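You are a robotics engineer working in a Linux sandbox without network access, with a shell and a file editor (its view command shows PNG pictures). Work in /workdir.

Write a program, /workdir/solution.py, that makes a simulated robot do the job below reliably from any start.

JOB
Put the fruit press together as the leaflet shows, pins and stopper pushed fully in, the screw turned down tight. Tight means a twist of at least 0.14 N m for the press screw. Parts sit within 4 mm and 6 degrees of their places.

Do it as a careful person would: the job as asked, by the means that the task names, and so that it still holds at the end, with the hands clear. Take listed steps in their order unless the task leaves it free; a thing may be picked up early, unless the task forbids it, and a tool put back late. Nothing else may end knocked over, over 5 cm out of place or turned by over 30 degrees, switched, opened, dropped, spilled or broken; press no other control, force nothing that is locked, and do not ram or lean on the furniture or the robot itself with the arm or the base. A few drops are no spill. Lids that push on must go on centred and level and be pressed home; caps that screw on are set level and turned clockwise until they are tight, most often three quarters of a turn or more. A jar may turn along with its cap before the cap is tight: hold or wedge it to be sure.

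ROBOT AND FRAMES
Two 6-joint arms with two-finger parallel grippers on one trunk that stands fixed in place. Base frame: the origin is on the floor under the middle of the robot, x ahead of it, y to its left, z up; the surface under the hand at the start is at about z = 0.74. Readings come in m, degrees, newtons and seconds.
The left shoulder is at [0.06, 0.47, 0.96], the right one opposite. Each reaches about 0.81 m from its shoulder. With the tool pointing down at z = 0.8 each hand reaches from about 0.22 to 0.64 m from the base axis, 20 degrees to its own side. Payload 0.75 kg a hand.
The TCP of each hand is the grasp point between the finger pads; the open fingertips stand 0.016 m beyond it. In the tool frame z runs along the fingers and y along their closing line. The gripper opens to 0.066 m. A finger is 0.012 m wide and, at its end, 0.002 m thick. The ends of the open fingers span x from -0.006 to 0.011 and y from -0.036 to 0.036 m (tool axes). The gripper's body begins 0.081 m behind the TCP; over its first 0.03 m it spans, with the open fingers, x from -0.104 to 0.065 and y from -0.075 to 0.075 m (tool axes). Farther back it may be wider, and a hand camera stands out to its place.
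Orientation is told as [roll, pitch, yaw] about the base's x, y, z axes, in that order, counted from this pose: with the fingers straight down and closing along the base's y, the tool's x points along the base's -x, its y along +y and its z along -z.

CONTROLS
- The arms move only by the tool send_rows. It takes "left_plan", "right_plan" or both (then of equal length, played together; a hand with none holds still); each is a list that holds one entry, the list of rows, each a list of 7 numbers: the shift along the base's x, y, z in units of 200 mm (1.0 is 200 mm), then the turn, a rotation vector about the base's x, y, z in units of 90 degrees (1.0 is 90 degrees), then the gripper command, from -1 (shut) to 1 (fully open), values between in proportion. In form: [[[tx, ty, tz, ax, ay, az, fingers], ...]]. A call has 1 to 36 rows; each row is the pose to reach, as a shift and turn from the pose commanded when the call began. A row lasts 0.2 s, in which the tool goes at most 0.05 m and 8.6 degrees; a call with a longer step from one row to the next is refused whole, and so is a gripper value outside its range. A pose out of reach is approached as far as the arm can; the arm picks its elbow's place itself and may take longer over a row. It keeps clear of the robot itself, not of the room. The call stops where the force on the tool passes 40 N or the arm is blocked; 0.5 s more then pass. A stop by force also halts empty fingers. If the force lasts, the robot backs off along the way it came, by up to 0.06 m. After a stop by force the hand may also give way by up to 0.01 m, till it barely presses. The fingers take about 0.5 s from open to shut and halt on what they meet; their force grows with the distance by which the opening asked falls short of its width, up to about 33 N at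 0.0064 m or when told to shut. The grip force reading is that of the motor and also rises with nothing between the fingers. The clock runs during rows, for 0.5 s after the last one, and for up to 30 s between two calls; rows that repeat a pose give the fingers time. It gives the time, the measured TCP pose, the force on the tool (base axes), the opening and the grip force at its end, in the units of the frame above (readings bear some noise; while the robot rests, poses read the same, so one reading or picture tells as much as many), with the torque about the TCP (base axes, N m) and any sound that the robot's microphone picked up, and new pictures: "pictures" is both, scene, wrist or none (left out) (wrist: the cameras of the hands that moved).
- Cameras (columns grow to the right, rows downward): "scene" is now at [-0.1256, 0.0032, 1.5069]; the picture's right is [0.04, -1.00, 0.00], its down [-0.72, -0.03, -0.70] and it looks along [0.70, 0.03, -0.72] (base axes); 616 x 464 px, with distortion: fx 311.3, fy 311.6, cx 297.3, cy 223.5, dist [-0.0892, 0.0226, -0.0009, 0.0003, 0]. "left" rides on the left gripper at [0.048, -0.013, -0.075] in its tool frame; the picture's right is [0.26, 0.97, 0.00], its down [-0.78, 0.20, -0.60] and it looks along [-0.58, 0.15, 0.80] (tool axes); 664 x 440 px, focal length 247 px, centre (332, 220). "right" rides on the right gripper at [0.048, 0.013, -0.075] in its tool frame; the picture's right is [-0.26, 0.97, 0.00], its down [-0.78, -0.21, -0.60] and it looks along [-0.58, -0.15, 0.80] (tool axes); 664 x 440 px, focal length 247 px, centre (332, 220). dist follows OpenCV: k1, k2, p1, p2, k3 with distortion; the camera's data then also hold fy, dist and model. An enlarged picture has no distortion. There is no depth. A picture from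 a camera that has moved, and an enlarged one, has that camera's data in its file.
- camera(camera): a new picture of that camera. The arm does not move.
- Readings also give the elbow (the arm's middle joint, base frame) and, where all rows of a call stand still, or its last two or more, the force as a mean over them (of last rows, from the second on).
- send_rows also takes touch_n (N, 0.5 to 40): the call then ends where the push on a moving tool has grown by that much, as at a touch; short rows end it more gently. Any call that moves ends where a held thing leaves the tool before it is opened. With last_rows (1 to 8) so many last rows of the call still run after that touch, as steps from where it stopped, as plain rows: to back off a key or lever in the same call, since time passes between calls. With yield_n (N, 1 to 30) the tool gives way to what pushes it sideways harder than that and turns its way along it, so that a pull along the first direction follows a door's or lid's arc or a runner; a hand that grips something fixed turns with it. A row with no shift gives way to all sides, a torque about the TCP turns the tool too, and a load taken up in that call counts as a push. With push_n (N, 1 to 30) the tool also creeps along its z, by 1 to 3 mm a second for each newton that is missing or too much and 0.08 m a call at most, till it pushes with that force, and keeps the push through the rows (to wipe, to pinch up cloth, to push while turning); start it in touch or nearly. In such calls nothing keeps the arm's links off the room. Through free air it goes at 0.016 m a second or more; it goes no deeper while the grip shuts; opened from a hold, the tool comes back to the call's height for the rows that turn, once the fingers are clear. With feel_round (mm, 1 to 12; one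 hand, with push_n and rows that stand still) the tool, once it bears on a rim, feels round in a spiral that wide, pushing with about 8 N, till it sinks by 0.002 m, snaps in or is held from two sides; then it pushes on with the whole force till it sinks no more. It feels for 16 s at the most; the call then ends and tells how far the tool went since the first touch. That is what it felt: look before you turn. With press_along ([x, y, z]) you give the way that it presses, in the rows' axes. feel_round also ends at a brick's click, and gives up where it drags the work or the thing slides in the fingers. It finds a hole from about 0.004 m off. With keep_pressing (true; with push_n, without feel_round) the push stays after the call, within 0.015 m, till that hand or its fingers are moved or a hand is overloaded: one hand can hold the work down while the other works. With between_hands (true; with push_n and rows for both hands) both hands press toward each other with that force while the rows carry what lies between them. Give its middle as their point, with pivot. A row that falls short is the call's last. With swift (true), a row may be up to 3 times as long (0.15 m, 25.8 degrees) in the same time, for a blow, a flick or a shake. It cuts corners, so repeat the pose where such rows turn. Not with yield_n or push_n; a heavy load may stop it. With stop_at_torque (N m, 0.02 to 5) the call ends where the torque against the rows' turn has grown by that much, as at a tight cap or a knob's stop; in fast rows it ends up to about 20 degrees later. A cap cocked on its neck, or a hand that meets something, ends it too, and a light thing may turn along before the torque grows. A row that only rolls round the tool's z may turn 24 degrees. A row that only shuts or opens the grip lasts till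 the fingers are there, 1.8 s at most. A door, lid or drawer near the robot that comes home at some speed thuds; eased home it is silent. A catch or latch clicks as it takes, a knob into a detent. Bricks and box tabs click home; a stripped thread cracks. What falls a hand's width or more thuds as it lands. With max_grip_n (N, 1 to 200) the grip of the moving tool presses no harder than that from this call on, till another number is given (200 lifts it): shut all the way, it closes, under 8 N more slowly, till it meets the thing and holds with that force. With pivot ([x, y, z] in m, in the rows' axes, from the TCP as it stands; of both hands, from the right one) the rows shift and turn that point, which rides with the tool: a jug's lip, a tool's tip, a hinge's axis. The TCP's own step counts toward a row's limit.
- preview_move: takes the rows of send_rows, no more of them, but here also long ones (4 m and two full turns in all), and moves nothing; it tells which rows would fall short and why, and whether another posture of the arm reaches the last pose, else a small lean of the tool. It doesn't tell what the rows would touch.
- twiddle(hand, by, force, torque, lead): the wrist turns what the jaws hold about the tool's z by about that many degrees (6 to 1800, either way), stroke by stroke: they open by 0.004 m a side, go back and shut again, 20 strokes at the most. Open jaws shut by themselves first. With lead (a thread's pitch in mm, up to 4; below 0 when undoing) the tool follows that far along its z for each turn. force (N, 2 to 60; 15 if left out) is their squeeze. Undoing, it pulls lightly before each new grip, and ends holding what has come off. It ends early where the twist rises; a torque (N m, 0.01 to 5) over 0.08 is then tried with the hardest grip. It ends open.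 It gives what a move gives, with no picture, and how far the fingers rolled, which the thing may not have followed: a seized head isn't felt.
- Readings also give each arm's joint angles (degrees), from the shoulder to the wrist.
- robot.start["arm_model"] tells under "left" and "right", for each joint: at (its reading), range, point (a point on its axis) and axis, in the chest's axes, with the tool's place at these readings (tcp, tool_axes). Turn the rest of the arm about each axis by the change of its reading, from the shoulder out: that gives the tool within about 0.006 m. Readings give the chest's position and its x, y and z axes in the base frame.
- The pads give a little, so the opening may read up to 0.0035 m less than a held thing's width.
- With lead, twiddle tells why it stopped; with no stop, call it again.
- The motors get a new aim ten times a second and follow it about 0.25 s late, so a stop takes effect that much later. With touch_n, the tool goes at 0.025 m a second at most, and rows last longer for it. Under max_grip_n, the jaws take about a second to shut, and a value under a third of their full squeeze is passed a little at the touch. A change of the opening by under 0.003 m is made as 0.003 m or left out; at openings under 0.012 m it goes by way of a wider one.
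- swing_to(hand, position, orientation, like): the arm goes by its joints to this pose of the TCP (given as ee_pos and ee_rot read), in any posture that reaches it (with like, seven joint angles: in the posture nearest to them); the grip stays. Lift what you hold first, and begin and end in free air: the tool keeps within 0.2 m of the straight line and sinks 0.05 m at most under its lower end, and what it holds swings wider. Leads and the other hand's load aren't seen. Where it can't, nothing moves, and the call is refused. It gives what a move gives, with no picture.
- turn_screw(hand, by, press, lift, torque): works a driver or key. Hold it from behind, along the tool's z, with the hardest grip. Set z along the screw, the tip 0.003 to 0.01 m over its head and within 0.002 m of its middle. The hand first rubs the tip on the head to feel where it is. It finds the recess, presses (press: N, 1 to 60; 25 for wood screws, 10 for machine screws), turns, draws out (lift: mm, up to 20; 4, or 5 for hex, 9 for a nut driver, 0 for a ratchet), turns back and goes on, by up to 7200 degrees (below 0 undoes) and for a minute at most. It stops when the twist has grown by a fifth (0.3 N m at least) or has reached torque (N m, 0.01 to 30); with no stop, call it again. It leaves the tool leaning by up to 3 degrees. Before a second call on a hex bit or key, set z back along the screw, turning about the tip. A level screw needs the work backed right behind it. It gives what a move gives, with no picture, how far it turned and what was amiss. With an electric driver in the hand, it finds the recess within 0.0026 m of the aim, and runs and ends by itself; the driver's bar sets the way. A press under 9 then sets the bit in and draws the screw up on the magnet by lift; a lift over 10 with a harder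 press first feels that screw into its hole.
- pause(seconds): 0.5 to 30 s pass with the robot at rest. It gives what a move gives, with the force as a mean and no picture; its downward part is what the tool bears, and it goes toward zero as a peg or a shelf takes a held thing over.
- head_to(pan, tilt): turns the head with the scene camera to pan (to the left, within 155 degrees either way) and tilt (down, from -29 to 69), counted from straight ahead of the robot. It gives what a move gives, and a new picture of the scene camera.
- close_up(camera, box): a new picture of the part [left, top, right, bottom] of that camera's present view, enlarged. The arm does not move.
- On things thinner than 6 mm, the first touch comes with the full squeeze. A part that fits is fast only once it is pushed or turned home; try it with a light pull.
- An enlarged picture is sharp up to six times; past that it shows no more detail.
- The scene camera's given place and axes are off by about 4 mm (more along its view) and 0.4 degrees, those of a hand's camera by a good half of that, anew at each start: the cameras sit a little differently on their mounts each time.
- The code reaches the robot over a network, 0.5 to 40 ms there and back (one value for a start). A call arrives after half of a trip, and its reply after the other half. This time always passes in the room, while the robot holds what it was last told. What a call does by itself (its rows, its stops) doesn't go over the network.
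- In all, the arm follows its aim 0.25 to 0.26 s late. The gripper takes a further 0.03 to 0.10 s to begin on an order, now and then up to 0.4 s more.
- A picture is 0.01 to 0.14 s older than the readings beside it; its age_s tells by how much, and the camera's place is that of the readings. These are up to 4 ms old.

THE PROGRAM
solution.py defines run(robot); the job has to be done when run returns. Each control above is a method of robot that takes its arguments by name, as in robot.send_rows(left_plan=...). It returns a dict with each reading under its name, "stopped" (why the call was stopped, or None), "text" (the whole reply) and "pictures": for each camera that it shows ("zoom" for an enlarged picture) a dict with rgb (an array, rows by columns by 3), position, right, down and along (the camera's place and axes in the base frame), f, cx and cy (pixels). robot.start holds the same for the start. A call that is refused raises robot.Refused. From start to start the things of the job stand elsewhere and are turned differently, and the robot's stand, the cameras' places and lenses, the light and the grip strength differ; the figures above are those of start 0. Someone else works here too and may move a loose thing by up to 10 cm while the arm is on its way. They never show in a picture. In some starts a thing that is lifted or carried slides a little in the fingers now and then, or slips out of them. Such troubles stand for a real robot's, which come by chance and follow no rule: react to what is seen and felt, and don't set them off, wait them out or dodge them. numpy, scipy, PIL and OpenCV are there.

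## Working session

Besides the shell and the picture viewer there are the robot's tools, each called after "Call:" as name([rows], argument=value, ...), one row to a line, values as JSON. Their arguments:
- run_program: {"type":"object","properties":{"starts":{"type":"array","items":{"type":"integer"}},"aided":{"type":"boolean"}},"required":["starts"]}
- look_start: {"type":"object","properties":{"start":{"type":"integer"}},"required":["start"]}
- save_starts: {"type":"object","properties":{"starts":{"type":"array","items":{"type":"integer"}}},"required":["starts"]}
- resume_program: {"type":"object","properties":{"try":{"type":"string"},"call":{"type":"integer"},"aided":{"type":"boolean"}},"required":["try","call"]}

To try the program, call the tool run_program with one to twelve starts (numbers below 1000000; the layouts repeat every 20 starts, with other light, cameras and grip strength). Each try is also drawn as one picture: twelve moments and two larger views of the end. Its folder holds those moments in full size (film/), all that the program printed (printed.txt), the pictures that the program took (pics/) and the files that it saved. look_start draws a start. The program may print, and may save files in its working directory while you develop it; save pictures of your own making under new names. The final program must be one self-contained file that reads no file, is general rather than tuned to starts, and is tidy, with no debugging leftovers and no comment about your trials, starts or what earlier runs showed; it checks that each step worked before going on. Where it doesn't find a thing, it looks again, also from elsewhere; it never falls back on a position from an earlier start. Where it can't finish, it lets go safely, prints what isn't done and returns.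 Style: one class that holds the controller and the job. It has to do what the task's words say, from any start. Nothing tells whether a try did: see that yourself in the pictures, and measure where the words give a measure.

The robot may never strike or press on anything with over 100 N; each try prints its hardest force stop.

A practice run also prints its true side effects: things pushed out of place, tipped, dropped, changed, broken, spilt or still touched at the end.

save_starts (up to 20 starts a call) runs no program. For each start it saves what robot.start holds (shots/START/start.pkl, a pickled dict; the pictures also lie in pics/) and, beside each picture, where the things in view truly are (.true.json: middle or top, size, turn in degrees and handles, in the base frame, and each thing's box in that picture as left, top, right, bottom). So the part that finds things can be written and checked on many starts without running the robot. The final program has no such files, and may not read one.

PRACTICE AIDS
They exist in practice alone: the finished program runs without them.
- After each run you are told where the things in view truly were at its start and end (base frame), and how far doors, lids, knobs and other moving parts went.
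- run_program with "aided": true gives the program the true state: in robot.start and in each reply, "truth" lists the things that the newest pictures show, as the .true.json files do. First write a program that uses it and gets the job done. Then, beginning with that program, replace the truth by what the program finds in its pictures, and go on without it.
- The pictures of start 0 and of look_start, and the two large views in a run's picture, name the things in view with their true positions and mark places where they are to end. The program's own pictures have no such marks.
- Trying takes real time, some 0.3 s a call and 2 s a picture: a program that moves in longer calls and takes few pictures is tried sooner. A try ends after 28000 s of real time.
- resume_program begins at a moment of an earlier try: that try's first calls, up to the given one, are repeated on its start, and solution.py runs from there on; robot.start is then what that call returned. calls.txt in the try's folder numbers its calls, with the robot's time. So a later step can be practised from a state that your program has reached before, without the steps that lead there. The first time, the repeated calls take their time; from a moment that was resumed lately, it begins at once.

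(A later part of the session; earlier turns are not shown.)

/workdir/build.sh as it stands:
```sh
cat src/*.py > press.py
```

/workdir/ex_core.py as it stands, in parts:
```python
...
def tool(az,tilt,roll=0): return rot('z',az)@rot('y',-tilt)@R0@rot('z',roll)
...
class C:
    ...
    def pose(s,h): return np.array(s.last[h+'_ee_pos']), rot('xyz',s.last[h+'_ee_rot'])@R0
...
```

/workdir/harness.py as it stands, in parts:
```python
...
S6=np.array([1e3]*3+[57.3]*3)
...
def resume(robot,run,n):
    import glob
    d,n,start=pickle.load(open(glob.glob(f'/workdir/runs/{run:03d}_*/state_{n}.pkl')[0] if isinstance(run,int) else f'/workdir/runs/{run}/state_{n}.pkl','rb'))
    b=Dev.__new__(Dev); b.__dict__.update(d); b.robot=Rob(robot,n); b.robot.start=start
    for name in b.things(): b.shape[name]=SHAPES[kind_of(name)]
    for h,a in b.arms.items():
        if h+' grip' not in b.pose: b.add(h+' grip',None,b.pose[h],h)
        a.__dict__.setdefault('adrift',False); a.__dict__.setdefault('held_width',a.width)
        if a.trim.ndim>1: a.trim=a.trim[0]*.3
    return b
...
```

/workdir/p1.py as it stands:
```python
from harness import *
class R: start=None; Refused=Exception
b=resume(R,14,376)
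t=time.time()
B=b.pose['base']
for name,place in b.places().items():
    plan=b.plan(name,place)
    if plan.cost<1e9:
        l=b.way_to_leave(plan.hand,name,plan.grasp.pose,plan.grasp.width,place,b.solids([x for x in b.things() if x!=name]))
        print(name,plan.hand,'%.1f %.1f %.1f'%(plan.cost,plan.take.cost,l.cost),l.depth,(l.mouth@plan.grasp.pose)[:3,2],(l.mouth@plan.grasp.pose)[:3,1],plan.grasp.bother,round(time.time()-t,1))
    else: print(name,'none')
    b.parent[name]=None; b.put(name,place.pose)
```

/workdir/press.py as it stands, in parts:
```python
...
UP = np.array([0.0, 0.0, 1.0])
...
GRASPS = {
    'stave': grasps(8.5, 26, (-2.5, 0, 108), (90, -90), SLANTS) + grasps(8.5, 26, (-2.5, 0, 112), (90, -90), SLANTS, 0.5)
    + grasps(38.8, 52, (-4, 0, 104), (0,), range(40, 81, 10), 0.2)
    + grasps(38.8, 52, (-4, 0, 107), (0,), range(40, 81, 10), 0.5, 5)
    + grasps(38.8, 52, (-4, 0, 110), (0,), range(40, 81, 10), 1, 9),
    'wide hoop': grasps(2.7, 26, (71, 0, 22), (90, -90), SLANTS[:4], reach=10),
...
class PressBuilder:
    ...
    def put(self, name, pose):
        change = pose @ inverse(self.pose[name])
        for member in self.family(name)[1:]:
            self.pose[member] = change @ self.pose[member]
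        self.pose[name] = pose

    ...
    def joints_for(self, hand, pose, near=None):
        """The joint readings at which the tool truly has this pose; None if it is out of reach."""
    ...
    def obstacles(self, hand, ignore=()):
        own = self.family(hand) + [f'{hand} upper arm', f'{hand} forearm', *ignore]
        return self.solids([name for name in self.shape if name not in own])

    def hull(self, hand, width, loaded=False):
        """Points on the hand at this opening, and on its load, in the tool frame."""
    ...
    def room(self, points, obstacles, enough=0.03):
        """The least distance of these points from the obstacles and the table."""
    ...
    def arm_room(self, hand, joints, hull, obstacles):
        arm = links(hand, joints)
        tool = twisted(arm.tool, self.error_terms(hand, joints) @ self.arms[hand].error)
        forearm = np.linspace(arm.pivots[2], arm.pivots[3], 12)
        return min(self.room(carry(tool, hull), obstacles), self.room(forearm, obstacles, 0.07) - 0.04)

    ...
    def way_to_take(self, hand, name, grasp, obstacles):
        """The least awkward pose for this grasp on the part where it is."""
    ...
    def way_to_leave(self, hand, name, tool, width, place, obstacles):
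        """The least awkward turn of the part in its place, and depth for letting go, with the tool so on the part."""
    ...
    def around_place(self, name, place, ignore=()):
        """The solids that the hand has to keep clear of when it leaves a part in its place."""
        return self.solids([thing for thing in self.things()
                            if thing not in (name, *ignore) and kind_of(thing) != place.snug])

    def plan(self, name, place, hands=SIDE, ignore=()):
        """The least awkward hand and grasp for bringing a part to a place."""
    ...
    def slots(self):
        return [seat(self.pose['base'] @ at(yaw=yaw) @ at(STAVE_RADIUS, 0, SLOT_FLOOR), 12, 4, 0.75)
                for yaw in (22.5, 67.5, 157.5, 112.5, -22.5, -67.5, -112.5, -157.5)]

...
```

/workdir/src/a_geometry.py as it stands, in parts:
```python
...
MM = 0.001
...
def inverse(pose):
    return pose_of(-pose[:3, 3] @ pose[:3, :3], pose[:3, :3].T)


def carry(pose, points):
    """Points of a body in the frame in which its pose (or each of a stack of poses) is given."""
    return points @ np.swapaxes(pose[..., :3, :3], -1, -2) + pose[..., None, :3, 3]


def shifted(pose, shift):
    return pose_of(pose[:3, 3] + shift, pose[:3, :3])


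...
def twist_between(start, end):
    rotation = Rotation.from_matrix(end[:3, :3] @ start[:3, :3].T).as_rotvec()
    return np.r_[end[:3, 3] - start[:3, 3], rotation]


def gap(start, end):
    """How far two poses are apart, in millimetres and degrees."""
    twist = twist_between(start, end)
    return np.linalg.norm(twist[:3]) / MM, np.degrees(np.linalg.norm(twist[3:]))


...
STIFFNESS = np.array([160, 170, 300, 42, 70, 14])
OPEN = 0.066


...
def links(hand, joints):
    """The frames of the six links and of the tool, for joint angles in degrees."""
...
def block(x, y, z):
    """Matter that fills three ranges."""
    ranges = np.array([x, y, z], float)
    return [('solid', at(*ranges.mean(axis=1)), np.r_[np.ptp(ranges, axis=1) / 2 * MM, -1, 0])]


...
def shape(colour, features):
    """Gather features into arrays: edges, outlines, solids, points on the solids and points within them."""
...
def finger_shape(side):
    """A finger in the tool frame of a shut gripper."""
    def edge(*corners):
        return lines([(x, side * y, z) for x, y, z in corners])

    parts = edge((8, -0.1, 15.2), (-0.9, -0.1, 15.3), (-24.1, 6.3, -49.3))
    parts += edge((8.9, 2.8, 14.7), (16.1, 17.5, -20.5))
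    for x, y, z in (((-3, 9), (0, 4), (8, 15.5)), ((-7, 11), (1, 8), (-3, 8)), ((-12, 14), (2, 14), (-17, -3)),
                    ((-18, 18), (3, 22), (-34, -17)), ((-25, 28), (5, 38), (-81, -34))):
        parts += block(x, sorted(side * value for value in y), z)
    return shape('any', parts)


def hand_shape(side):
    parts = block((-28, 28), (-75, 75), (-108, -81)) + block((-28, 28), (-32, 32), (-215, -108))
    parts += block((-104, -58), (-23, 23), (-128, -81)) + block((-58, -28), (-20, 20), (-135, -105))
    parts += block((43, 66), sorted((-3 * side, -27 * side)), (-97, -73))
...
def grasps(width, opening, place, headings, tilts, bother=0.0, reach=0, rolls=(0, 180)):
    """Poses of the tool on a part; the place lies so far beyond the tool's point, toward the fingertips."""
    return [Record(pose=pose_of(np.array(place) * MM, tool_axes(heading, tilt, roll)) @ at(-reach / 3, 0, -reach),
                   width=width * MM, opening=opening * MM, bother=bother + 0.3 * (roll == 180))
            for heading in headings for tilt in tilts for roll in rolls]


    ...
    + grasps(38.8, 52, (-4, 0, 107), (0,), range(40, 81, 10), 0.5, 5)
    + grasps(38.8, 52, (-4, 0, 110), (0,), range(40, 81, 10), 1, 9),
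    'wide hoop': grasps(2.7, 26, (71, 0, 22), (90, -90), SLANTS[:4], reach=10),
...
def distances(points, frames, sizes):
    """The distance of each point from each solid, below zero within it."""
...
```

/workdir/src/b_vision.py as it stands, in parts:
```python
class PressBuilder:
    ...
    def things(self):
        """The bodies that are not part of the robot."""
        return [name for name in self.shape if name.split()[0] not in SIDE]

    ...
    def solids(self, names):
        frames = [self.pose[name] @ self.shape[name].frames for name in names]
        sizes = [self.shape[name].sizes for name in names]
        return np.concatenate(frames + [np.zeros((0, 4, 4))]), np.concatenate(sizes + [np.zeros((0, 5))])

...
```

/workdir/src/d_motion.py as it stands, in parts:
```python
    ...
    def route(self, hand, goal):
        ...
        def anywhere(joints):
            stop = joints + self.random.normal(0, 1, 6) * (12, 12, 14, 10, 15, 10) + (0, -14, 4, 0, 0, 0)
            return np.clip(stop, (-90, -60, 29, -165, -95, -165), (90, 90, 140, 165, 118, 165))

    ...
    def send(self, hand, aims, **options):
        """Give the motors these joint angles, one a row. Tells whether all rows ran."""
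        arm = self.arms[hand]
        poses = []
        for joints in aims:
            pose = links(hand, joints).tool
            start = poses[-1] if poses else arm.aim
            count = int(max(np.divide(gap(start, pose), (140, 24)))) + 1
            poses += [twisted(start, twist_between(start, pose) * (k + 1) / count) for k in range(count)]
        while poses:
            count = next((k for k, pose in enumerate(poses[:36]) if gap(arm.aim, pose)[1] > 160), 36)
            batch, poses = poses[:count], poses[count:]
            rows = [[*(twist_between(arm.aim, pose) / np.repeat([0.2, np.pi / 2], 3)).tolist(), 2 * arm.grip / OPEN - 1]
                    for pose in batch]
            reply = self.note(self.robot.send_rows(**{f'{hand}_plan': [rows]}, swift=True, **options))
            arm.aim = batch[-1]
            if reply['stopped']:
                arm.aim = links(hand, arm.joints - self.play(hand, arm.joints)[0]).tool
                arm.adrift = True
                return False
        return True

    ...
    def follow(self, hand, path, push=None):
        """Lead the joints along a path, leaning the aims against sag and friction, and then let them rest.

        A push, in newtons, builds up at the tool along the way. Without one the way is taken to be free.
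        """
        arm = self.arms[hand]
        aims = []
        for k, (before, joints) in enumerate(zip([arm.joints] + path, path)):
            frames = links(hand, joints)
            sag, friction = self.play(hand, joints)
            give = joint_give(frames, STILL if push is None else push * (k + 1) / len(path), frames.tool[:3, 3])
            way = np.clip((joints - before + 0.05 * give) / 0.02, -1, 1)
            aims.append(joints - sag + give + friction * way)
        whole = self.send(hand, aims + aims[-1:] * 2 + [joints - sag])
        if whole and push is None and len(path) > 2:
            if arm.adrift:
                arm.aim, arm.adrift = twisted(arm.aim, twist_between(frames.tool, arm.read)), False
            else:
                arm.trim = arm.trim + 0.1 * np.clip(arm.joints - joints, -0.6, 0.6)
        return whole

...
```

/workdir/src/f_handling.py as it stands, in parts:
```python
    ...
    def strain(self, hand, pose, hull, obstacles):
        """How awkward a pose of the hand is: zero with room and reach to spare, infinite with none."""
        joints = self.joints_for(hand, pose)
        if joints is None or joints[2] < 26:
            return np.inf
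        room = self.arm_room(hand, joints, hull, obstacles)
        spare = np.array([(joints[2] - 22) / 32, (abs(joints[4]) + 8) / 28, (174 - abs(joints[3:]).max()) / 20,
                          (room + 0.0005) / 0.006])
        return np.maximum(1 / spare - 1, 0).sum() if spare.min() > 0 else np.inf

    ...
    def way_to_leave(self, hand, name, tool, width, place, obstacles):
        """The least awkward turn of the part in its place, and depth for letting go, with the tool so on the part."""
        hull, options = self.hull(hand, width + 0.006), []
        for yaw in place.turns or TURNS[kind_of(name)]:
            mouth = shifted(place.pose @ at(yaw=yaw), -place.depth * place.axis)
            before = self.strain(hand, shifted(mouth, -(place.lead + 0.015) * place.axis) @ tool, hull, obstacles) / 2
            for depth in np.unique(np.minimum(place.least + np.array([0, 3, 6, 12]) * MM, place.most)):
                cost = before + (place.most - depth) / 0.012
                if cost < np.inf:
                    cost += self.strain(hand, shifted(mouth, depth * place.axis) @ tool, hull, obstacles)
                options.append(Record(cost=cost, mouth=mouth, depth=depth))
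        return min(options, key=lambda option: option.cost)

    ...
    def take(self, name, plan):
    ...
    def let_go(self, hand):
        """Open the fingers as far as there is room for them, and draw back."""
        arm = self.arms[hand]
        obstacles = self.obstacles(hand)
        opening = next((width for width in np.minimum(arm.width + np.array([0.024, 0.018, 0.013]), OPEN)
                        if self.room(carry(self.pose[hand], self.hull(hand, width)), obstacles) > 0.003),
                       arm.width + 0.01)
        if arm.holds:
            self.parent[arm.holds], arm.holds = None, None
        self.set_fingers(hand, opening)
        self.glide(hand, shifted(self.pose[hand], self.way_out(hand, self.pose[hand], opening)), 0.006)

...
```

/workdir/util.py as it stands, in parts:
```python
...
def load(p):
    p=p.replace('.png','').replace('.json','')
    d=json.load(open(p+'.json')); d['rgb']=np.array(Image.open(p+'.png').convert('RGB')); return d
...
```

View /workdir/runs/024_start0/film.png

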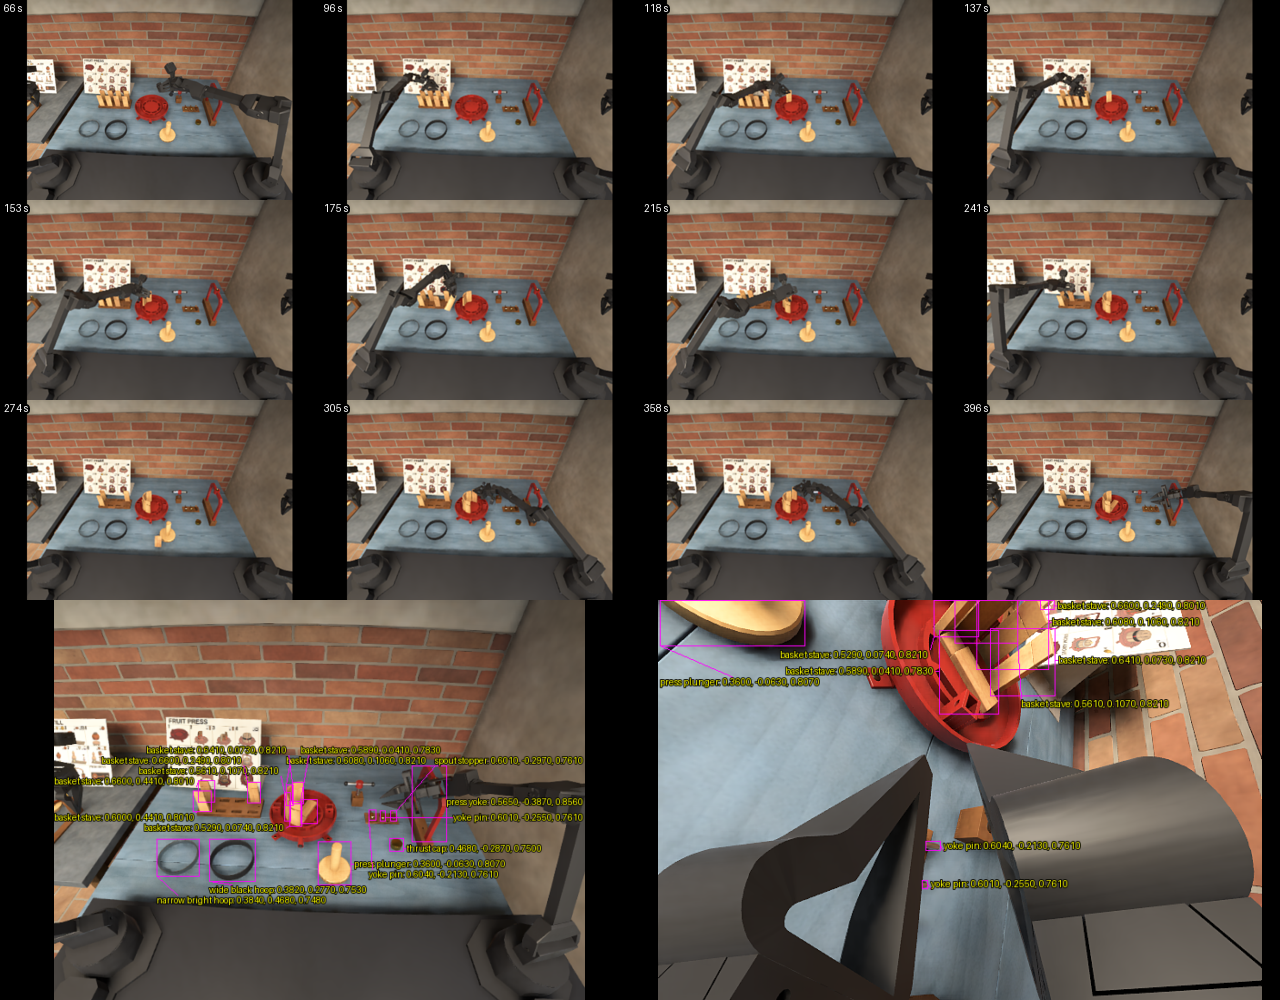

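```bash
cd /workdir; python - <<'EOF'
from harness import *
L=pickle.load(open('runs/024_start0/log.pkl','rb'))
known=('time_s','left_','right_','right j','left j','chest','head','stops so')
for n,k,t in L:
    x=[l for l in (t or '').split('\n') if not l.startswith(known) and l.strip()]
    if x and k=='send_rows' and n<186: print(n,x)
for n,k,t in L:
    if 181<=n<=186 and k=='send_rows': print(n,[l for l in t.split('\n') if l.startswith('right_joint')])
class R: start=None; Refused=Exception
b=resume(R,24,142); sl=b.slots()[4]
for name in ('stave 0','stave 4','stave 5','stave 7'):
    p=b.plan(name,sl,['left']); print(name,p.cost)
there=b.around_place('stave 5',sl); here=b.solids(b.things())
for g in GRASPS['stave']:
    if g.width>.03:
        l=b.way_to_leave('left','stave 5',g.pose,g.width,sl,there); t=b.way_to_take('left','stave 5',g,here)
        j=b.joints_for('left',shifted(l.mouth,-.004*UP)@g.pose)
        if j is not None: print(g.pose[:3,3]*1e3,g.pose[:3,2],g.bother,'%.1f %.1f'%(t.cost,l.cost),j, '%.1f'%(1e3*b.arm_room('left',j,b.hull('left',g.width+.006),there)))
EOF
```

```text
181 ['right_joint angles: [34.0, 68.3, 0.0, 33.2, 69.1, 30.4, 96.4]']
182 ['right_joint angles: [34.0, 68.5, 0.0, 33.6, 71.0, 30.2, 94.3]']
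183 ['right_joint angles: [34.0, 68.3, 0.0, 33.8, 70.4, 30.4, 94.8]']
184 ['right_joint angles: [33.8, 68.2, 0.0, 32.2, 69.7, 30.7, 95.6]']
185 ['right_joint angles: [34.0, 68.1, 0.0, 31.9, 69.7, 30.9, 95.7]']
186 ['right_joint angles: [33.9, 68.1, 0.0, 32.3, 68.6, 30.8, 97.0]']
stave 0 inf
stave 4 inf
stave 5 inf
stave 7 inf
[ -4.   0. 104.] [ 0.77  0.   -0.64] 0.2 2.0 inf [-42.07  58.74  43.02  29.05  33.23 -35.43] -1.8
[ -4.   0. 104.] [ 0.77  0.   -0.64] 0.5 1.0 inf [-42.02  58.6   43.4   29.06  32.75 144.53] -2.5
[ -4.   0. 104.] [ 0.87  0.   -0.5 ] 0.2 3.1 inf [-42.73  55.66  54.82  59.47  20.53 -65.74] -1.6
[ -4.   0. 104.] [ 0.87  0.   -0.5 ] 0.5 inf inf [-42.68  55.6   55.06  60.1   20.14 113.65] -2.4
[ -4.   0. 104.] [ 0.94  0.   -0.34] 0.2 3.6 inf [-43.25  55.67  61.42 -71.81 -19.46  65.86] -2.7
[ -4.   0. 104.] [ 0.94  0.   -0.34] 0.5 21.4 inf [ -43.19   55.65   61.59  -70.59  -19.34 -115.32] -2.1
[ -4.   0. 104.] [ 0.98  0.   -0.17] 0.2 inf inf [-43.57  57.86  64.27 -43.59 -28.8   38.19] -2.5
[ -4.   0. 104.] [ 0.98  0.   -0.17] 0.5 inf inf [ -43.51   57.87   64.38  -42.76  -28.87 -142.56] -2.3
[ -8.49  -0.   109.76] [ 0.64  0.   -0.77] 0.8 0.0 inf [-41.4   66.78  21.33  15.97  54.39 157.87] -1.4
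[ -6.76   0.   111.49] [ 0.77  0.   -0.64] 0.5 0.8 inf [-42.16  57.34  44.32  29.08  33.36 -35.49] -1.8
[ -8.9   -0.   108.94] [ 0.77  0.   -0.64] 0.8 0.9 inf [-42.18  56.73  46.1   29.87  32.07 143.54] -1.1
[ -7.5    0.   110.94] [ 0.87  0.   -0.5 ] 0.5 5.5 inf [-42.85  54.2   56.31  59.67  20.6  -66.  ] -2.4
[ -9.16  -0.   108.06] [ 0.87  0.   -0.5 ] 0.8 10.8 inf [-42.85  54.03  57.36  62.03  19.91 111.53] -1.9
[ -8.13   0.   110.28] [ 0.94  0.   -0.34] 0.5 4.0 inf [-43.39  54.16  63.16 -71.38 -19.65  65.33] -2.6
[ -9.27  -0.   107.14] [ 0.94  0.   -0.34] 0.8 6.3 inf [ -43.38   54.26   63.75  -68.79  -19.75 -117.32] -4.8
[ -8.63   0.   109.51] [ 0.98  0.   -0.17] 0.5 5.3 inf [-43.74  56.35  66.24 -43.29 -29.22  37.75] -2.6
[ -9.21  -0.   106.23] [ 0.98  0.   -0.17] 0.8 10.2 inf [ -43.7    56.66   66.46  -42.02  -29.6  -143.54] -3.3
[-12.08  -0.   114.97] [ 0.64  0.   -0.77] 1.3 0.0 inf [-41.5   64.03  25.79  16.37  52.74 157.2 ] -1.5
[ -8.97   0.   118.08] [ 0.77  0.   -0.64] 1.0 0.6 inf [-42.23  56.22  45.24  29.01  33.58 -35.43] -2.2
[-12.82  -0.   113.49] [ 0.77  0.   -0.64] 1.3 0.9 inf [-42.3   55.28  48.08  30.42  31.68 142.86] -2.3
[-10.29   0.   117.1 ] [ 0.87  0.   -0.5 ] 1.0 4.0 inf [-42.95  53.    57.43  59.58  20.72 -65.94] -1.5
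[-13.29  -0.   111.9 ] [ 0.87  0.   -0.5 ] 1.3 inf inf [-43.    52.75  59.1   63.32  19.8  110.11] -2.2
[-11.43   0.   115.9 ] [ 0.94  0.   -0.34] 1.0 9.6 inf [-43.51  52.92  64.49 -71.31 -19.77  65.2 ] -1.2
[-13.48  -0.   110.26] [ 0.94  0.   -0.34] 1.3 inf inf [ -43.53   53.12   65.42  -67.66  -20.06 -118.6 ] -1.2
[-12.34   0.   114.52] [ 0.98  0.   -0.17] 1.0 9.2 inf [-43.88  55.08  67.78 -43.18 -29.49  37.53] -4.2
[-13.38  -0.   108.61] [ 0.98  0.   -0.17] 1.3 inf inf [ -43.86   55.63   68.09  -41.55  -30.13 -144.18] -1.5
```

```bash
cd /workdir; python - <<'EOF'
from harness import *
M=pickle.load(open('runs/024_start0/moves.pkl','rb'))
for m in M:
    if 182<m['n']<=192 or m['n']>238:
        h=m['hand']; f=links(h,m['q'])
        print(m['n'],len(m['path']),'miss',(twist_between(links(h,m['path'][-1]).tool,f.tool)*S6)[:3],m['path'][-1].round(1),m['q'].round(1),m['force'])
m=M[-1]
class R: start=None; Refused=Exception
b=resume(R,24,247)
hull=b.hull('right',.0176); ob=b.obstacles('right')
for q in m['path'][:14]: print(q.round(0),links('right',q).tool[:3,3],'%.0f'%(1e3*b.arm_room('right',q,hull,ob)))
EOF
```

```text
183 1 miss [-0.83 -0.57 -2.92] [34.  68.5 32.9 69.5 30.7 95.8] [34.  68.3 33.9 70.4 30.4 94.9] [-8.7 -4.5  0.5]
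184 2 miss [ 2.14 -0.03 17.12] [33.9 69.5 32.2 70.  30.7 95.3] [33.8 68.2 32.1 69.7 30.7 95.6] [-11.6  -8.1   4.3]
185 6 miss [ 0.56  2.07 19.63] [33.9 69.5 32.2 69.9 30.7 95.4] [34.  68.1 31.9 69.7 30.9 95.7] [-16.9 -10.1   5.2]
186 2 miss [0.76 0.12 6.67] [33.9 68.7 32.3 68.9 30.9 96.6] [34.  68.1 32.3 68.6 30.8 97. ] [-13.3  -7.3   3.3]
189 1 miss [ 0.67 -0.12  4.95] [34.  68.7 32.3 68.9 30.9 96.5] [34.  68.2 32.7 69.4 30.6 96.1] [-11.1  -6.6   2.5]
190 1 miss [0.67 0.86 7.62] [34.  68.5 32.7 69.4 30.8 95.9] [34.  68.2 32.2 69.3 31.  96. ] [-0.2 -1.4 -0.7]
191 1 miss [ 2.46  2.24 23.32] [34.  68.8 32.2 68.9 31.  96.5] [33.9 67.9 30.4 67.8 31.5 97.7] [-10.4  -5.7   6. ]
192 11 miss [ 1.08  0.76 16.77] [33.9 69.6 31.9 69.7 30.9 95.6] [33.9 68.2 32.  69.5 30.9 95.8] [-9.2 -5.2  4.6]
239 1 miss [-6.54 -1.87 -4.51] [33.8 66.8 37.4 75.4 30.1 88.2] [33.9 65.  42.5 82.7 29.6 80.1] [12.5  8.1 13.4]
240 4 miss [-9.46 -5.41 -2.16] [33.6 72.1 26.7 66.1 33.5 99.4] [33.8 66.2 40.3 81.2 30.1 82.4] [-12.9  -6.2  23.8]
241 4 miss [-12.56  -8.17 -16.98] [33.6 72.1 26.6 66.1 33.5 99.5] [33.8 66.4 43.2 87.8 29.8 75.2] [12.3  9.4 21.5]
245 7 miss [-16.78  -2.74 -17.57] [31.5 56.6 60.8 97.  32.4 62.7] [ 32.   56.1  67.6 110.6  34.8  46.7] [-14.9  -9.1  31.9]
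248 24 miss [ 261.34  348.24 -205.44] [-26.8 -28.9 106.6  -1.9  99.2 -29.8] [ 12.1  24.3 104.8  76.6  49.7  -5.8] [-10.1  -2.3   1.2]
[ 31.  54.  69. 108.  36.  45.] [ 0.59 -0.02  0.87] 30
[ 29.  52.  70. 105.  38.  43.] [ 0.6  -0.04  0.89] 30
[ 27.  49.  71. 101.  40.  41.] [ 0.6  -0.05  0.91] 30
[25. 46. 72. 97. 42. 38.] [ 0.6  -0.07  0.93] 30
[23. 43. 74. 93. 45. 35.] [ 0.6  -0.09  0.95] 30
[20. 39. 75. 88. 48. 32.] [ 0.6  -0.11  0.97] 30
[18. 35. 77. 83. 50. 28.] [ 0.59 -0.14  0.99] 30
[15. 31. 79. 78. 54. 24.] [ 0.59 -0.17  1.01] 30
[12. 27. 81. 72. 57. 21.] [ 0.58 -0.2   1.03] 30
[ 9. 23. 83. 66. 60. 17.] [ 0.57 -0.23  1.04] 30
[ 6. 18. 85. 60. 64. 13.] [ 0.55 -0.26  1.05] 30
[ 3. 14. 87. 54. 67.  8.] [ 0.53 -0.3   1.06] 30
[-1.  9. 89. 48. 70.  4.] [ 0.51 -0.33  1.07] 30
[-4.  5. 91. 42. 74.  0.] [ 0.49 -0.37  1.08] 30
```

```bash
cd /workdir
python - <<'EOF'
p='src/d_motion.py'; s=open(p).read()
s=s.replace("            pose = links(hand, joints).tool\n            start = poses","            pose = links(hand, np.clip(joints, *JOINT_RANGE)).tool\n            start = poses")
s=s.replace("            if arm.adrift:\n","            if arm.adrift or max(np.divide(gap(frames.tool, arm.read), (10, 3))) > 1:\n")
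s=s.replace("np.clip(stop, (-90, -60, 29, -165, -95, -165), (90, 90, 140, 165, 118, 165))","np.clip(stop, (-90, -60, 29, -165, -95, -165), (90, 62, 140, 165, 118, 165))")
open(p,'w').write(s)
p='src/a_geometry.py'; s=open(p).read()
s=s.replace("OPEN = 0.066\n","JOINT_RANGE = np.array([(-170, -100, 16, -172, -102, -173), (170, 67, 170, 172, 123, 173)])\nOPEN = 0.066\n")
open(p,'w').write(s)
p='src/f_handling.py'; s=open(p).read()
s=s.replace("""        spare = np.array([(joints[2] - 22) / 32, (abs(joints[4]) + 8) / 28, (174 - abs(joints[3:]).max()) / 20,
                          (room + 0.0005) / 0.006])""","""        spare = np.array([(66 - joints[1]) / 7, (joints[2] - 22) / 32, (abs(joints[4]) + 8) / 28,
                          (174 - abs(joints[3:]).max()) / 20, (room + 0.0005) / 0.006])""")
s=s.replace("hull, options = self.hull(hand, width + 0.006), []","hull, options = self.hull(hand, width + 0.002), []")
open(p,'w').write(s)
EOF
sh build.sh; python - <<'EOF'
from harness import *
class R: start=None; Refused=Exception
b=resume(R,24,142)
for k in (4,5):
  sl=b.slots()[k]
  for name in ('stave 0','stave 4','stave 5','stave 7'):
    p=b.plan(name,sl,['left']); print(k,name,p.cost, p.grasp.pose[:3,3]*1e3,p.grasp.pose[:3,2],p.grasp.bother,p.take.cost,b.way_to_leave('left',name,p.grasp.pose,p.grasp.width,sl,b.around_place(name,sl)).depth)
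  b.put('stave 7',sl.pose)
EOF
python p1.py 2>&1 | tail -9
```

```text
wide hoop left 0.0 0.0 20.5 -0.004 [ 0.56 -0.32 -0.77] [0.5  0.86 0.  ] 0.0 0.6
narrow hoop left 0.1 0.1 2.6 0.006 [ 0.35 -0.36 -0.87] [0.71 0.7  0.  ] 0.0 1.6
plunger left 0.0 0.0 0.0 0.103 [ 0.66 -0.39 -0.64] [0.5  0.86 0.  ] 0.0 3.4
cap right 2.3 1.0 1.3 0.012 [ 0.54  0.54 -0.64] [-0.7   0.71  0.  ] 0.0 6.3
yoke right 0.0 0.0 0.0 0.05 [ 0.91  0.42 -0.  ] [0. 0. 1.] 0.0 6.4
pin 0 right 4.0 0.8 3.2 0.024 [ 0.64  0.2  -0.74] [0.   0.97 0.26] 0.0 10.0
pin 1 none
screw right 5.2 5.2 0.0 0.036000000000000004 [ 0.58  0.82 -0.  ] [-0.82  0.58  0.  ] 0.0 14.0
stopper right 0.8 0.0 0.8 0.024 [ 0.18  0.85 -0.49] [0.   0.5  0.87] 0.0 17.3Traceback (most recent call last):
  File "<stdin>", line 7, in <module>
AttributeError: 'types.SimpleNamespace' object has no attribute 'grasp'
```

```bash
cd /workdir; python - <<'EOF'
from harness import *
class R: start=None; Refused=Exception
b=resume(R,24,142); sl=b.slots()[4]
there=b.around_place('stave 5',sl)
for g in GRASPS['stave']:
    if g.width>.03 and g.bother in(.2,.5,1.) and g.pose[0,2]<.95 and g.pose[0,2]>.7:
        out=[]
        for d in (-.015,0,.004):
            T=shifted(sl.pose,(.012-d)*UP)@g.pose; j=b.joints_for('left',T)
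            for w in (0,.002):
              pts=carry(T,b.hull('left',g.width+w)); D=distances(pts,*there); i,k=np.unravel_index(D.argmin(),D.shape)
              out.append('%.1f'%(D.min()*1e3))
        print(g.pose[:3,3]*1e3,g.pose[:3,2],out,carry(inverse(T),pts[i][None])[0]*1e3,carry(inverse(b.pose['stave 6']),pts[i][None])[0]*1e3)
print(twist_between(b.slots()[0].pose,b.pose['stave 6'])*S6)
EOF
grep -n "width +\|width+" old/*.py | head -5; grep -E 'stave [0-9] [45] ' runs/014_start0/printed.txt | head
```

```text
[ -4.   0. 104.] [ 0.77  0.   -0.64] ['2.7', '2.4', '-1.5', '-2.2', '-1.9', '-2.2'] [14.  34.4 -3. ] [ -4.57  -8.22 103.21]
[ -4.   0. 104.] [ 0.77  0.   -0.64] ['5.9', '5.9', '-2.4', '-2.3', '-2.4', '-2.3'] [-12.  -34.4  -3. ] [ -3.67  -9.14 104.74]
[ -4.   0. 104.] [ 0.87  0.   -0.5 ] ['3.8', '3.6', '-2.7', '-2.0', '-2.7', '-2.0'] [14.  34.4 -3. ] [ -3.39  -9.43 101.38]
[ -4.   0. 104.] [ 0.87  0.   -0.5 ] ['-0.2', '-0.2', '-2.0', '-1.6', '-2.0', '-1.6'] [ -7.  -28.4  -3. ] [ -5.19 -16.15 107.43]
[ -4.   0. 104.] [ 0.94  0.   -0.34] ['-2.4', '-2.4', '-1.9', '-1.3', '-2.5', '-2.5'] [ 66. -15. -97.] [-111.69   30.25   83.72]
[ -4.   0. 104.] [ 0.94  0.   -0.34] ['-0.7', '-0.7', '-1.9', '-2.2', '-2.5', '-2.2'] [ -7.  -28.4  -3. ] [ -4.57 -16.78 106.44]
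[ -6.76   0.   111.49] [ 0.77  0.   -0.64] ['9.6', '9.1', '-0.8', '-1.5', '-0.8', '-1.5'] [11.  28.4  8. ] [ -3.52 -17.85 105.91]
[ -7.5    0.   110.94] [ 0.87  0.   -0.5 ] ['8.5', '8.5', '-0.3', '-1.0', '-1.9', '-1.0'] [14.  34.4 -3. ] [ -5.81  -6.95 108.34]
[ -8.13   0.   110.28] [ 0.94  0.   -0.34] ['-1.1', '-1.1', '-2.6', '-2.6', '-2.6', '-2.6'] [ 54.5  -3.  -97. ] [-103.19   38.76  100.78]
[ -8.97   0.   118.08] [ 0.77  0.   -0.64] ['14.3', '14.0', '1.5', '1.5', '-1.1', '-1.8'] [11.  28.4  8. ] [ -5.03 -16.29 112.51]
[-10.29   0.   117.1 ] [ 0.87  0.   -0.5 ] ['12.3', '12.3', '-0.4', '-0.4', '-1.7', '-2.4'] [11.  28.4  8. ] [ -4.31 -17.03 111.56]
[-11.43   0.   115.9 ] [ 0.94  0.   -0.34] ['1.5', '1.5', '-1.9', '-0.9', '-1.9', '-1.5'] [11.  28.4  8. ] [ -3.48 -17.88 110.81]
[ 0.54  0.45 -0.   -0.01 -0.28  0.5 ]
249 stave 7 4 7.897 [ -8.   0. 116.] [ 0.77  0.   -0.64] 1.3
277 stave 2 5 9.017 [ -8.   0. 116.] [ 0.77  0.   -0.64] 1.3
```

```bash
cd /workdir; python - <<'EOF'
p='src/a_geometry.py'; s=open(p).read()
s=s.replace("""        parts += block(x, sorted(side * value for value in y), z)
    return shape('any', parts)
""","""        parts += block(x, sorted(side * value for value in y), z)
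    form = shape('any', parts)
    blade = [(x, side * y, 15.5 - back) for back in (0, 3, 6, 10, 14, 19, 25, 32, 40, 48, 56)
             for x in np.linspace(-1.5 - 0.36 * back, 9 + 0.2 * back, 3) for y in (0.05 * back, 2.8 + 0.42 * back)]
    form.skin = np.r_[np.array(blade) * MM, form.skin[form.skin[:, 2] < -0.04]]
    return form
""")
open(p,'w').write(s)
p='src/f_handling.py'; s=open(p).read()
s=s.replace("self.hull(hand, width + 0.002), []","self.hull(hand, width + 0.003), []")
open(p,'w').write(s)
p='harness.py'; s=open(p).read()
s=s.replace("    for h,a in b.arms.items():\n","    for h,a in b.arms.items():\n        for f in (1,-1): b.shape[f'{h} finger {f}']=finger_shape(f)\n")
open(p,'w').write(s)
p='p1.py'; s=open(p).read()
s=s.replace("b.solids([x for x in b.things() if x!=name])","b.around_place(name,place)")
open(p,'w').write(s)
EOF
sh build.sh; python - <<'EOF'
from harness import *
class R: start=None; Refused=Exception
b=resume(R,24,142)
for k in (4,5):
  sl=b.slots()[k]
  for name in ('stave 0','stave 4','stave 5','stave 7'):
    p=b.plan(name,sl,['left']); print(k,name,p.cost, p.grasp.pose[:3,3]*1e3,p.grasp.pose[:3,2],p.grasp.bother,p.take.cost,b.way_to_leave('left',name,p.grasp.pose,p.grasp.width,sl,b.around_place(name,sl)).depth)
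  b.put('stave 7',sl.pose)
EOF
python p1.py 2>&1 | tail -9
```

```text
4 stave 0 19.829740363738814 [-12.82  -0.   113.49] [ 0.77  0.   -0.64] 1.3 1.1940828269048207 0.004
4 stave 4 20.26735739915087 [-12.82  -0.   113.49] [ 0.77  0.   -0.64] 1.3 1.6316998623168764 0.004
4 stave 5 19.23230589987654 [-12.82  -0.   113.49] [ 0.77  0.   -0.64] 1.3 0.5966483630425456 0.004
4 stave 7 18.635657536833996 [-12.82  -0.   113.49] [ 0.77  0.   -0.64] 1.3 0.0 0.004
wide hoop left 0.0 0.0 0.0 -0.004 [-0.   -0.64 -0.77] [ 1. -0.  0.] 0.0 0.6
narrow hoop left 0.1 0.1 0.0 0.006 [ 0.13 -0.48 -0.87] [0.97 0.25 0.  ] 0.0 1.5
plunger left 0.0 0.0 0.0 0.103 [ 0.66 -0.39 -0.64] [0.5  0.86 0.  ] 0.0 3.1
cap right 2.3 1.0 1.3 0.012 [ 0.54  0.54 -0.64] [-0.7   0.71  0.  ] 0.0 6.0
yoke right 0.0 0.0 0.0 0.05 [ 0.91  0.42 -0.  ] [0. 0. 1.] 0.0 6.1
pin 0 right 1.7 0.3 1.4 0.024 [ 0.87 -0.   -0.5 ] [0. 1. 0.] 0.0 9.6
pin 1 none
screw right 2.7 2.4 0.0 0.036000000000000004 [ 0.54  0.77 -0.34] [ 0.82 -0.58  0.  ] 0.3 13.2
stopper right 0.2 0.0 0.1 0.024 [ 0.18  0.49 -0.85] [0.   0.87 0.5 ] 0.0 15.9Traceback (most recent call last):
  File "<stdin>", line 7, in <module>
AttributeError: 'types.SimpleNamespace' object has no attribute 'grasp'
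```

```bash
cd /workdir; python - <<'EOF'
p='src/a_geometry.py'; s=open(p).read()
s=s.replace("""    + grasps(38.8, 52, (-4, 0, 110), (0,), range(40, 81, 10), 1, 9),""","""    + grasps(38.8, 52, (-2.5, 0, 108.5), (0,), range(40, 71, 10), 1, 12)
    + grasps(38.8, 52, (-2.5, 0, 109), (0,), range(40, 71, 10), 1.5, 15),""")
open(p,'w').write(s)
p='src/f_handling.py'; s=open(p).read()
s=s.replace("""        opening = next((width for width in np.minimum(arm.width + np.array([0.024, 0.018, 0.013]), OPEN)
                        if self.room(carry(self.pose[hand], self.hull(hand, width)), obstacles) > 0.003),
                       arm.width + 0.01)""","""        widths = np.clip(arm.width + np.array([24, 18, 13, 9, 6]) * MM, 0.0125, OPEN)
        opening = next((width for width in widths
                        if self.room(carry(self.pose[hand], self.hull(hand, width)), obstacles) > 0.003), widths[-1])""")
open(p,'w').write(s)
EOF
sh build.sh; python - <<'EOF'
from harness import *
class R: start=None; Refused=Exception
b=resume(R,24,142)
for k,name in zip((4,5,6,7),('stave 7','stave 5','stave 4','stave 0')):
  sl=b.slots()[k]
  p=b.plan(name,sl,['left']); print(k,name,p.cost)
  if p.cost<1e9: print(p.grasp.pose[:3,3]*1e3,p.grasp.pose[:3,2],p.grasp.bother,p.take.cost,b.way_to_leave('left',name,p.grasp.pose,p.grasp.width,sl,b.around_place(name,sl)).depth)
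  b.put(name,sl.pose)
EOF
```

```text
4 stave 7 5.436323294495179
[-10.78   0.   122.47] [ 0.77  0.   -0.64] 1.5 0.0 0.004
5 stave 5 7.963543078037932
[-10.78   0.   122.47] [ 0.77  0.   -0.64] 1.5 0.5521922512092592 0.004
6 stave 4 inf
7 stave 0 0.33817034486045744
[ -2.5   0.  108. ] [ 0.    0.5  -0.87] 0.3 0.0 0.012
```

```bash
cd /workdir; grep -E 'stave [0-9] [0-7] ' runs/014_start0/printed.txt | head; python - <<'EOF'
from harness import *
class R: start=None; Refused=Exception
b=resume(R,24,142)
for k,name in zip((4,5),('stave 7','stave 5')): b.put(name,b.slots()[k].pose)
sl=b.slots()[6]; there=b.around_place('stave 4',sl); here=b.solids(b.things())
for g in GRASPS['stave']:
    l=b.way_to_leave('left','stave 4',g.pose,g.width,sl,there)
    j=b.joints_for('left',shifted(l.mouth,-.004*UP)@g.pose)
    if j is not None and l.cost<50: print(g.pose[:3,3]*1e3,g.pose[:3,2],g.bother,'%.1f'%l.cost,['%.1f'%b.way_to_take('left',n,g,here).cost for n in('stave 0','stave 4')],j, '%.1f'%(1e3*b.arm_room('left',j,b.hull('left',g.width+.003),there)))
EOF
```

```text
41 stave 5 0 1.327 [ -2.5   0.  108. ] [ 0.   -0.77 -0.64] 0.0
72 stave 3 1 0.093 [ -2.5   0.  108. ] [ 0.   -0.64 -0.77] 0.0
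103 stave 0 2 0.849 [ -2.5   0.  108. ] [ 0.    0.64 -0.77] 0.0
193 stave 6 3 1.779 [ -2.5   0.  108. ] [ 0.   -0.5  -0.87] 0.0
249 stave 7 4 7.897 [ -8.   0. 116.] [ 0.77  0.   -0.64] 1.3
277 stave 2 5 9.017 [ -8.   0. 116.] [ 0.77  0.   -0.64] 1.3
310 stave 1 6 0.263 [ -2.5   0.  108. ] [ 0.    0.64 -0.77] 0.0
344 stave 4 7 2.892 [ -2.5   0.  108. ] [ 0.    0.34 -0.94] 0.0
[ -2.5   0.  108. ] [ 0.    0.64 -0.77] 0.0 0.5 ['0.1', 'inf'] [-48.64  54.28  46.19  24.83  45.22 -36.45] 13.4
[ -2.5   0.  108. ] [ 0.    0.64 -0.77] 0.3 0.5 ['0.0', 'inf'] [-48.6   54.1   46.62  24.83  44.72 143.52] 7.6
[ -2.5   0.  108. ] [ 0.    0.77 -0.64] 0.0 0.4 ['0.1', 'inf'] [-49.75  50.08  59.23  43.73  31.26 -55.12] 9.2
[ -2.5   0.  108. ] [ 0.    0.77 -0.64] 0.3 0.1 ['0.1', 'inf'] [-49.7   49.98  59.52  43.99  30.83 124.62] 6.8
[ -2.5   0.  108. ] [ 0.    0.87 -0.5 ] 0.0 3.3 ['0.6', 'inf'] [-50.71  48.83  67.61  76.72  24.96 -87.81] 0.9
[ -2.5   0.  108. ] [ 0.    0.87 -0.5 ] 0.3 1.1 ['0.5', 'inf'] [-50.67  48.77  67.83  77.52  24.67  91.42] 3.4
[ -2.5   0.  108. ] [ 0.    0.94 -0.34] 0.0 1.5 ['1.5', 'inf'] [-51.47  49.73  72.75 -69.34 -27.9   58.68] 1.9
[ -2.5   0.  108. ] [ 0.    0.94 -0.34] 0.3 0.9 ['1.5', 'inf'] [ -51.41   49.71   72.92  -68.46  -27.83 -122.15] 2.6
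[ -2.5   0.  112. ] [ 0.    0.64 -0.77] 0.5 0.5 ['0.0', 'inf'] [-48.64  54.05  45.86  24.61  45.73 -36.14] 13.4
[ -2.5   0.  112. ] [ 0.    0.64 -0.77] 0.8 0.5 ['0.0', 'inf'] [-48.6   53.87  46.29  24.61  45.24 143.83] 7.6
[ -2.5   0.  112. ] [ 0.    0.77 -0.64] 0.5 0.0 ['0.1', 'inf'] [-49.75  49.75  59.06  43.17  31.63 -54.47] 11.7
[ -2.5   0.  112. ] [ 0.    0.77 -0.64] 0.8 0.0 ['0.1', 'inf'] [-49.7   49.65  59.35  43.42  31.2  125.28] 7.1
[ -2.5   0.  112. ] [ 0.    0.87 -0.5 ] 0.5 1.0 ['0.5', 'inf'] [-50.71  48.43  67.54  75.74  25.08 -86.74] 3.9
[ -2.5   0.  112. ] [ 0.    0.87 -0.5 ] 0.8 0.7 ['0.5', 'inf'] [-50.67  48.38  67.77  76.52  24.79  92.51] 6.8
[ -2.5   0.  112. ] [ 0.    0.94 -0.34] 0.5 1.5 ['1.4', 'inf'] [-51.47  49.28  72.77 -70.11 -27.76  59.54] 2.0
[ -2.5   0.  112. ] [ 0.    0.94 -0.34] 0.8 0.9 ['1.3', 'inf'] [ -51.41   49.26   72.94  -69.21  -27.69 -121.29] 2.9
```

Call:
resume_program(try="008_start0", call=41)

```text
start 0: the program ran to its end; ended at 494 s after 279 calls; force stops 0; side effects: pr plunger is still touched; picture: runs/025_start0/film.png
truly, at the start (base frame, m): basket stave middle [0.6, 0.441, 0.801], turned -90.0 degrees; basket stave middle [0.6, 0.377, 0.801], turned -90.0 degrees; basket stave middle [0.6, 0.313, 0.801], turned -90.0 degrees; basket stave middle [0.6, 0.249, 0.801], turned -90.0 degrees; basket stave middle [0.66, 0.441, 0.801], turned -90.0 degrees; basket stave middle [0.66, 0.377, 0.801], turned -90.0 degrees; basket stave middle [0.66, 0.313, 0.801], turned -90.0 degrees; basket stave middle [0.66, 0.249, 0.801], turned -90.0 degrees; wide black hoop middle [0.382, 0.277, 0.753], turned -82.0 degrees; narrow bright hoop middle [0.384, 0.468, 0.748], turned -107.0 degrees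; press plunger middle [0.36, -0.065, 0.807], turned -67.0 degrees; thrust cap middle [0.468, -0.287, 0.75], turned -117.0 degrees; press yoke middle [0.565, -0.385, 0.856], turned 0.0 degrees; yoke pin middle [0.601, -0.213, 0.761], turned -90.0 degrees; yoke pin middle [0.601, -0.255, 0.761], turned -90.0 degrees; spout stopper middle [0.601, -0.297, 0.761], turned -90.0 degrees
truly, at the end (base frame, m): basket stave middle [0.583, -0.02, 0.823], turned 155.0 degrees; basket stave middle [0.553, 0.06, 0.822], turned 66.0 degrees; basket stave middle [0.553, 0.016, 0.823], turned 103.0 degrees; basket stave middle [0.665, 0.061, 0.823], turned -74.0 degrees; basket stave middle [0.63, -0.023, 0.824], turned -152.0 degrees; basket stave middle [0.629, 0.092, 0.823], turned -12.0 degrees; basket stave middle [0.584, 0.089, 0.824], turned 31.0 degrees; basket stave middle [0.659, 0.018, 0.822], turned -113.0 degrees; wide black hoop middle [0.597, 0.042, 0.797], turned 96.0 degrees; narrow bright hoop middle [0.632, 0.021, 0.865], turned -78.0 degrees; press plunger middle [0.593, 0.042, 0.881], turned -99.0 degrees; thrust cap middle [0.468, -0.287, 0.75], turned -117.0 degrees; press yoke middle [0.565, -0.385, 0.856], turned 0.0 degrees; yoke pin middle [0.601, -0.213, 0.761], turned -90.0 degrees; yoke pin middle [0.601, -0.255, 0.761], turned -90.0 degrees; spout stopper middle [0.601, -0.297, 0.761], turned -90.0 degrees
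-0.  -0.5 -0.1 -0.  -0. ] w 28.8
306 settled True [ 0.4 -0.1  1.9  0.1 -0.1 -0.3]
307 pressed [ 1.2 -1.  -1.4 -0.3 -0.3  0.1]
308 pressed [-0.6  0.1 -2.  -0.   0.   0.1]
311   sight plunger all 0.62 part 0.82/220 hand [ 0.8 -0.1 -0.3 -0.1  0.1 -0. ] part [-8.6  4.8  0.   2.3  4.5 -0. ] w 28.8
314 settled False [-0.1 -0.8  4.2  0.3  0.8 -0.7]
315 pressed [-0.5 -0.9  0.9 -0.3 -0.4 -0.2]
316 pressed [-0.1 -0.6 -5.   0.2 -0.  -0.2]
317 deeper 0 [  3.   -8.3 -76.3  -1.3  -2.2  -0.9]
318 deeper 2 [  4.4  -8.9 -77.3  -1.2  -2.2  -0.8]
319 deeper 4 [  2.1  -6.5 -82.3  -0.8  -1.5  -0.8]
320 deeper 6 [  2.2  -6.3 -83.7  -1.   -1.2  -0.6]
Traceback (most recent call last):
  File "/workdir/press.py", line 1307, in insert
    self.sight_load(hand, 0.7, around)
    ~~~~~~~~~~~~~~~^^^^^^^^^^^^^^^^^^^
  File "/workdir/press.py", line 1215, in sight_load
    raise RuntimeError(f'the {arm.holds} is not seen in the fingers')
RuntimeError: the plunger is not seen in the fingers
== MARK fail 320 t 494.5
```

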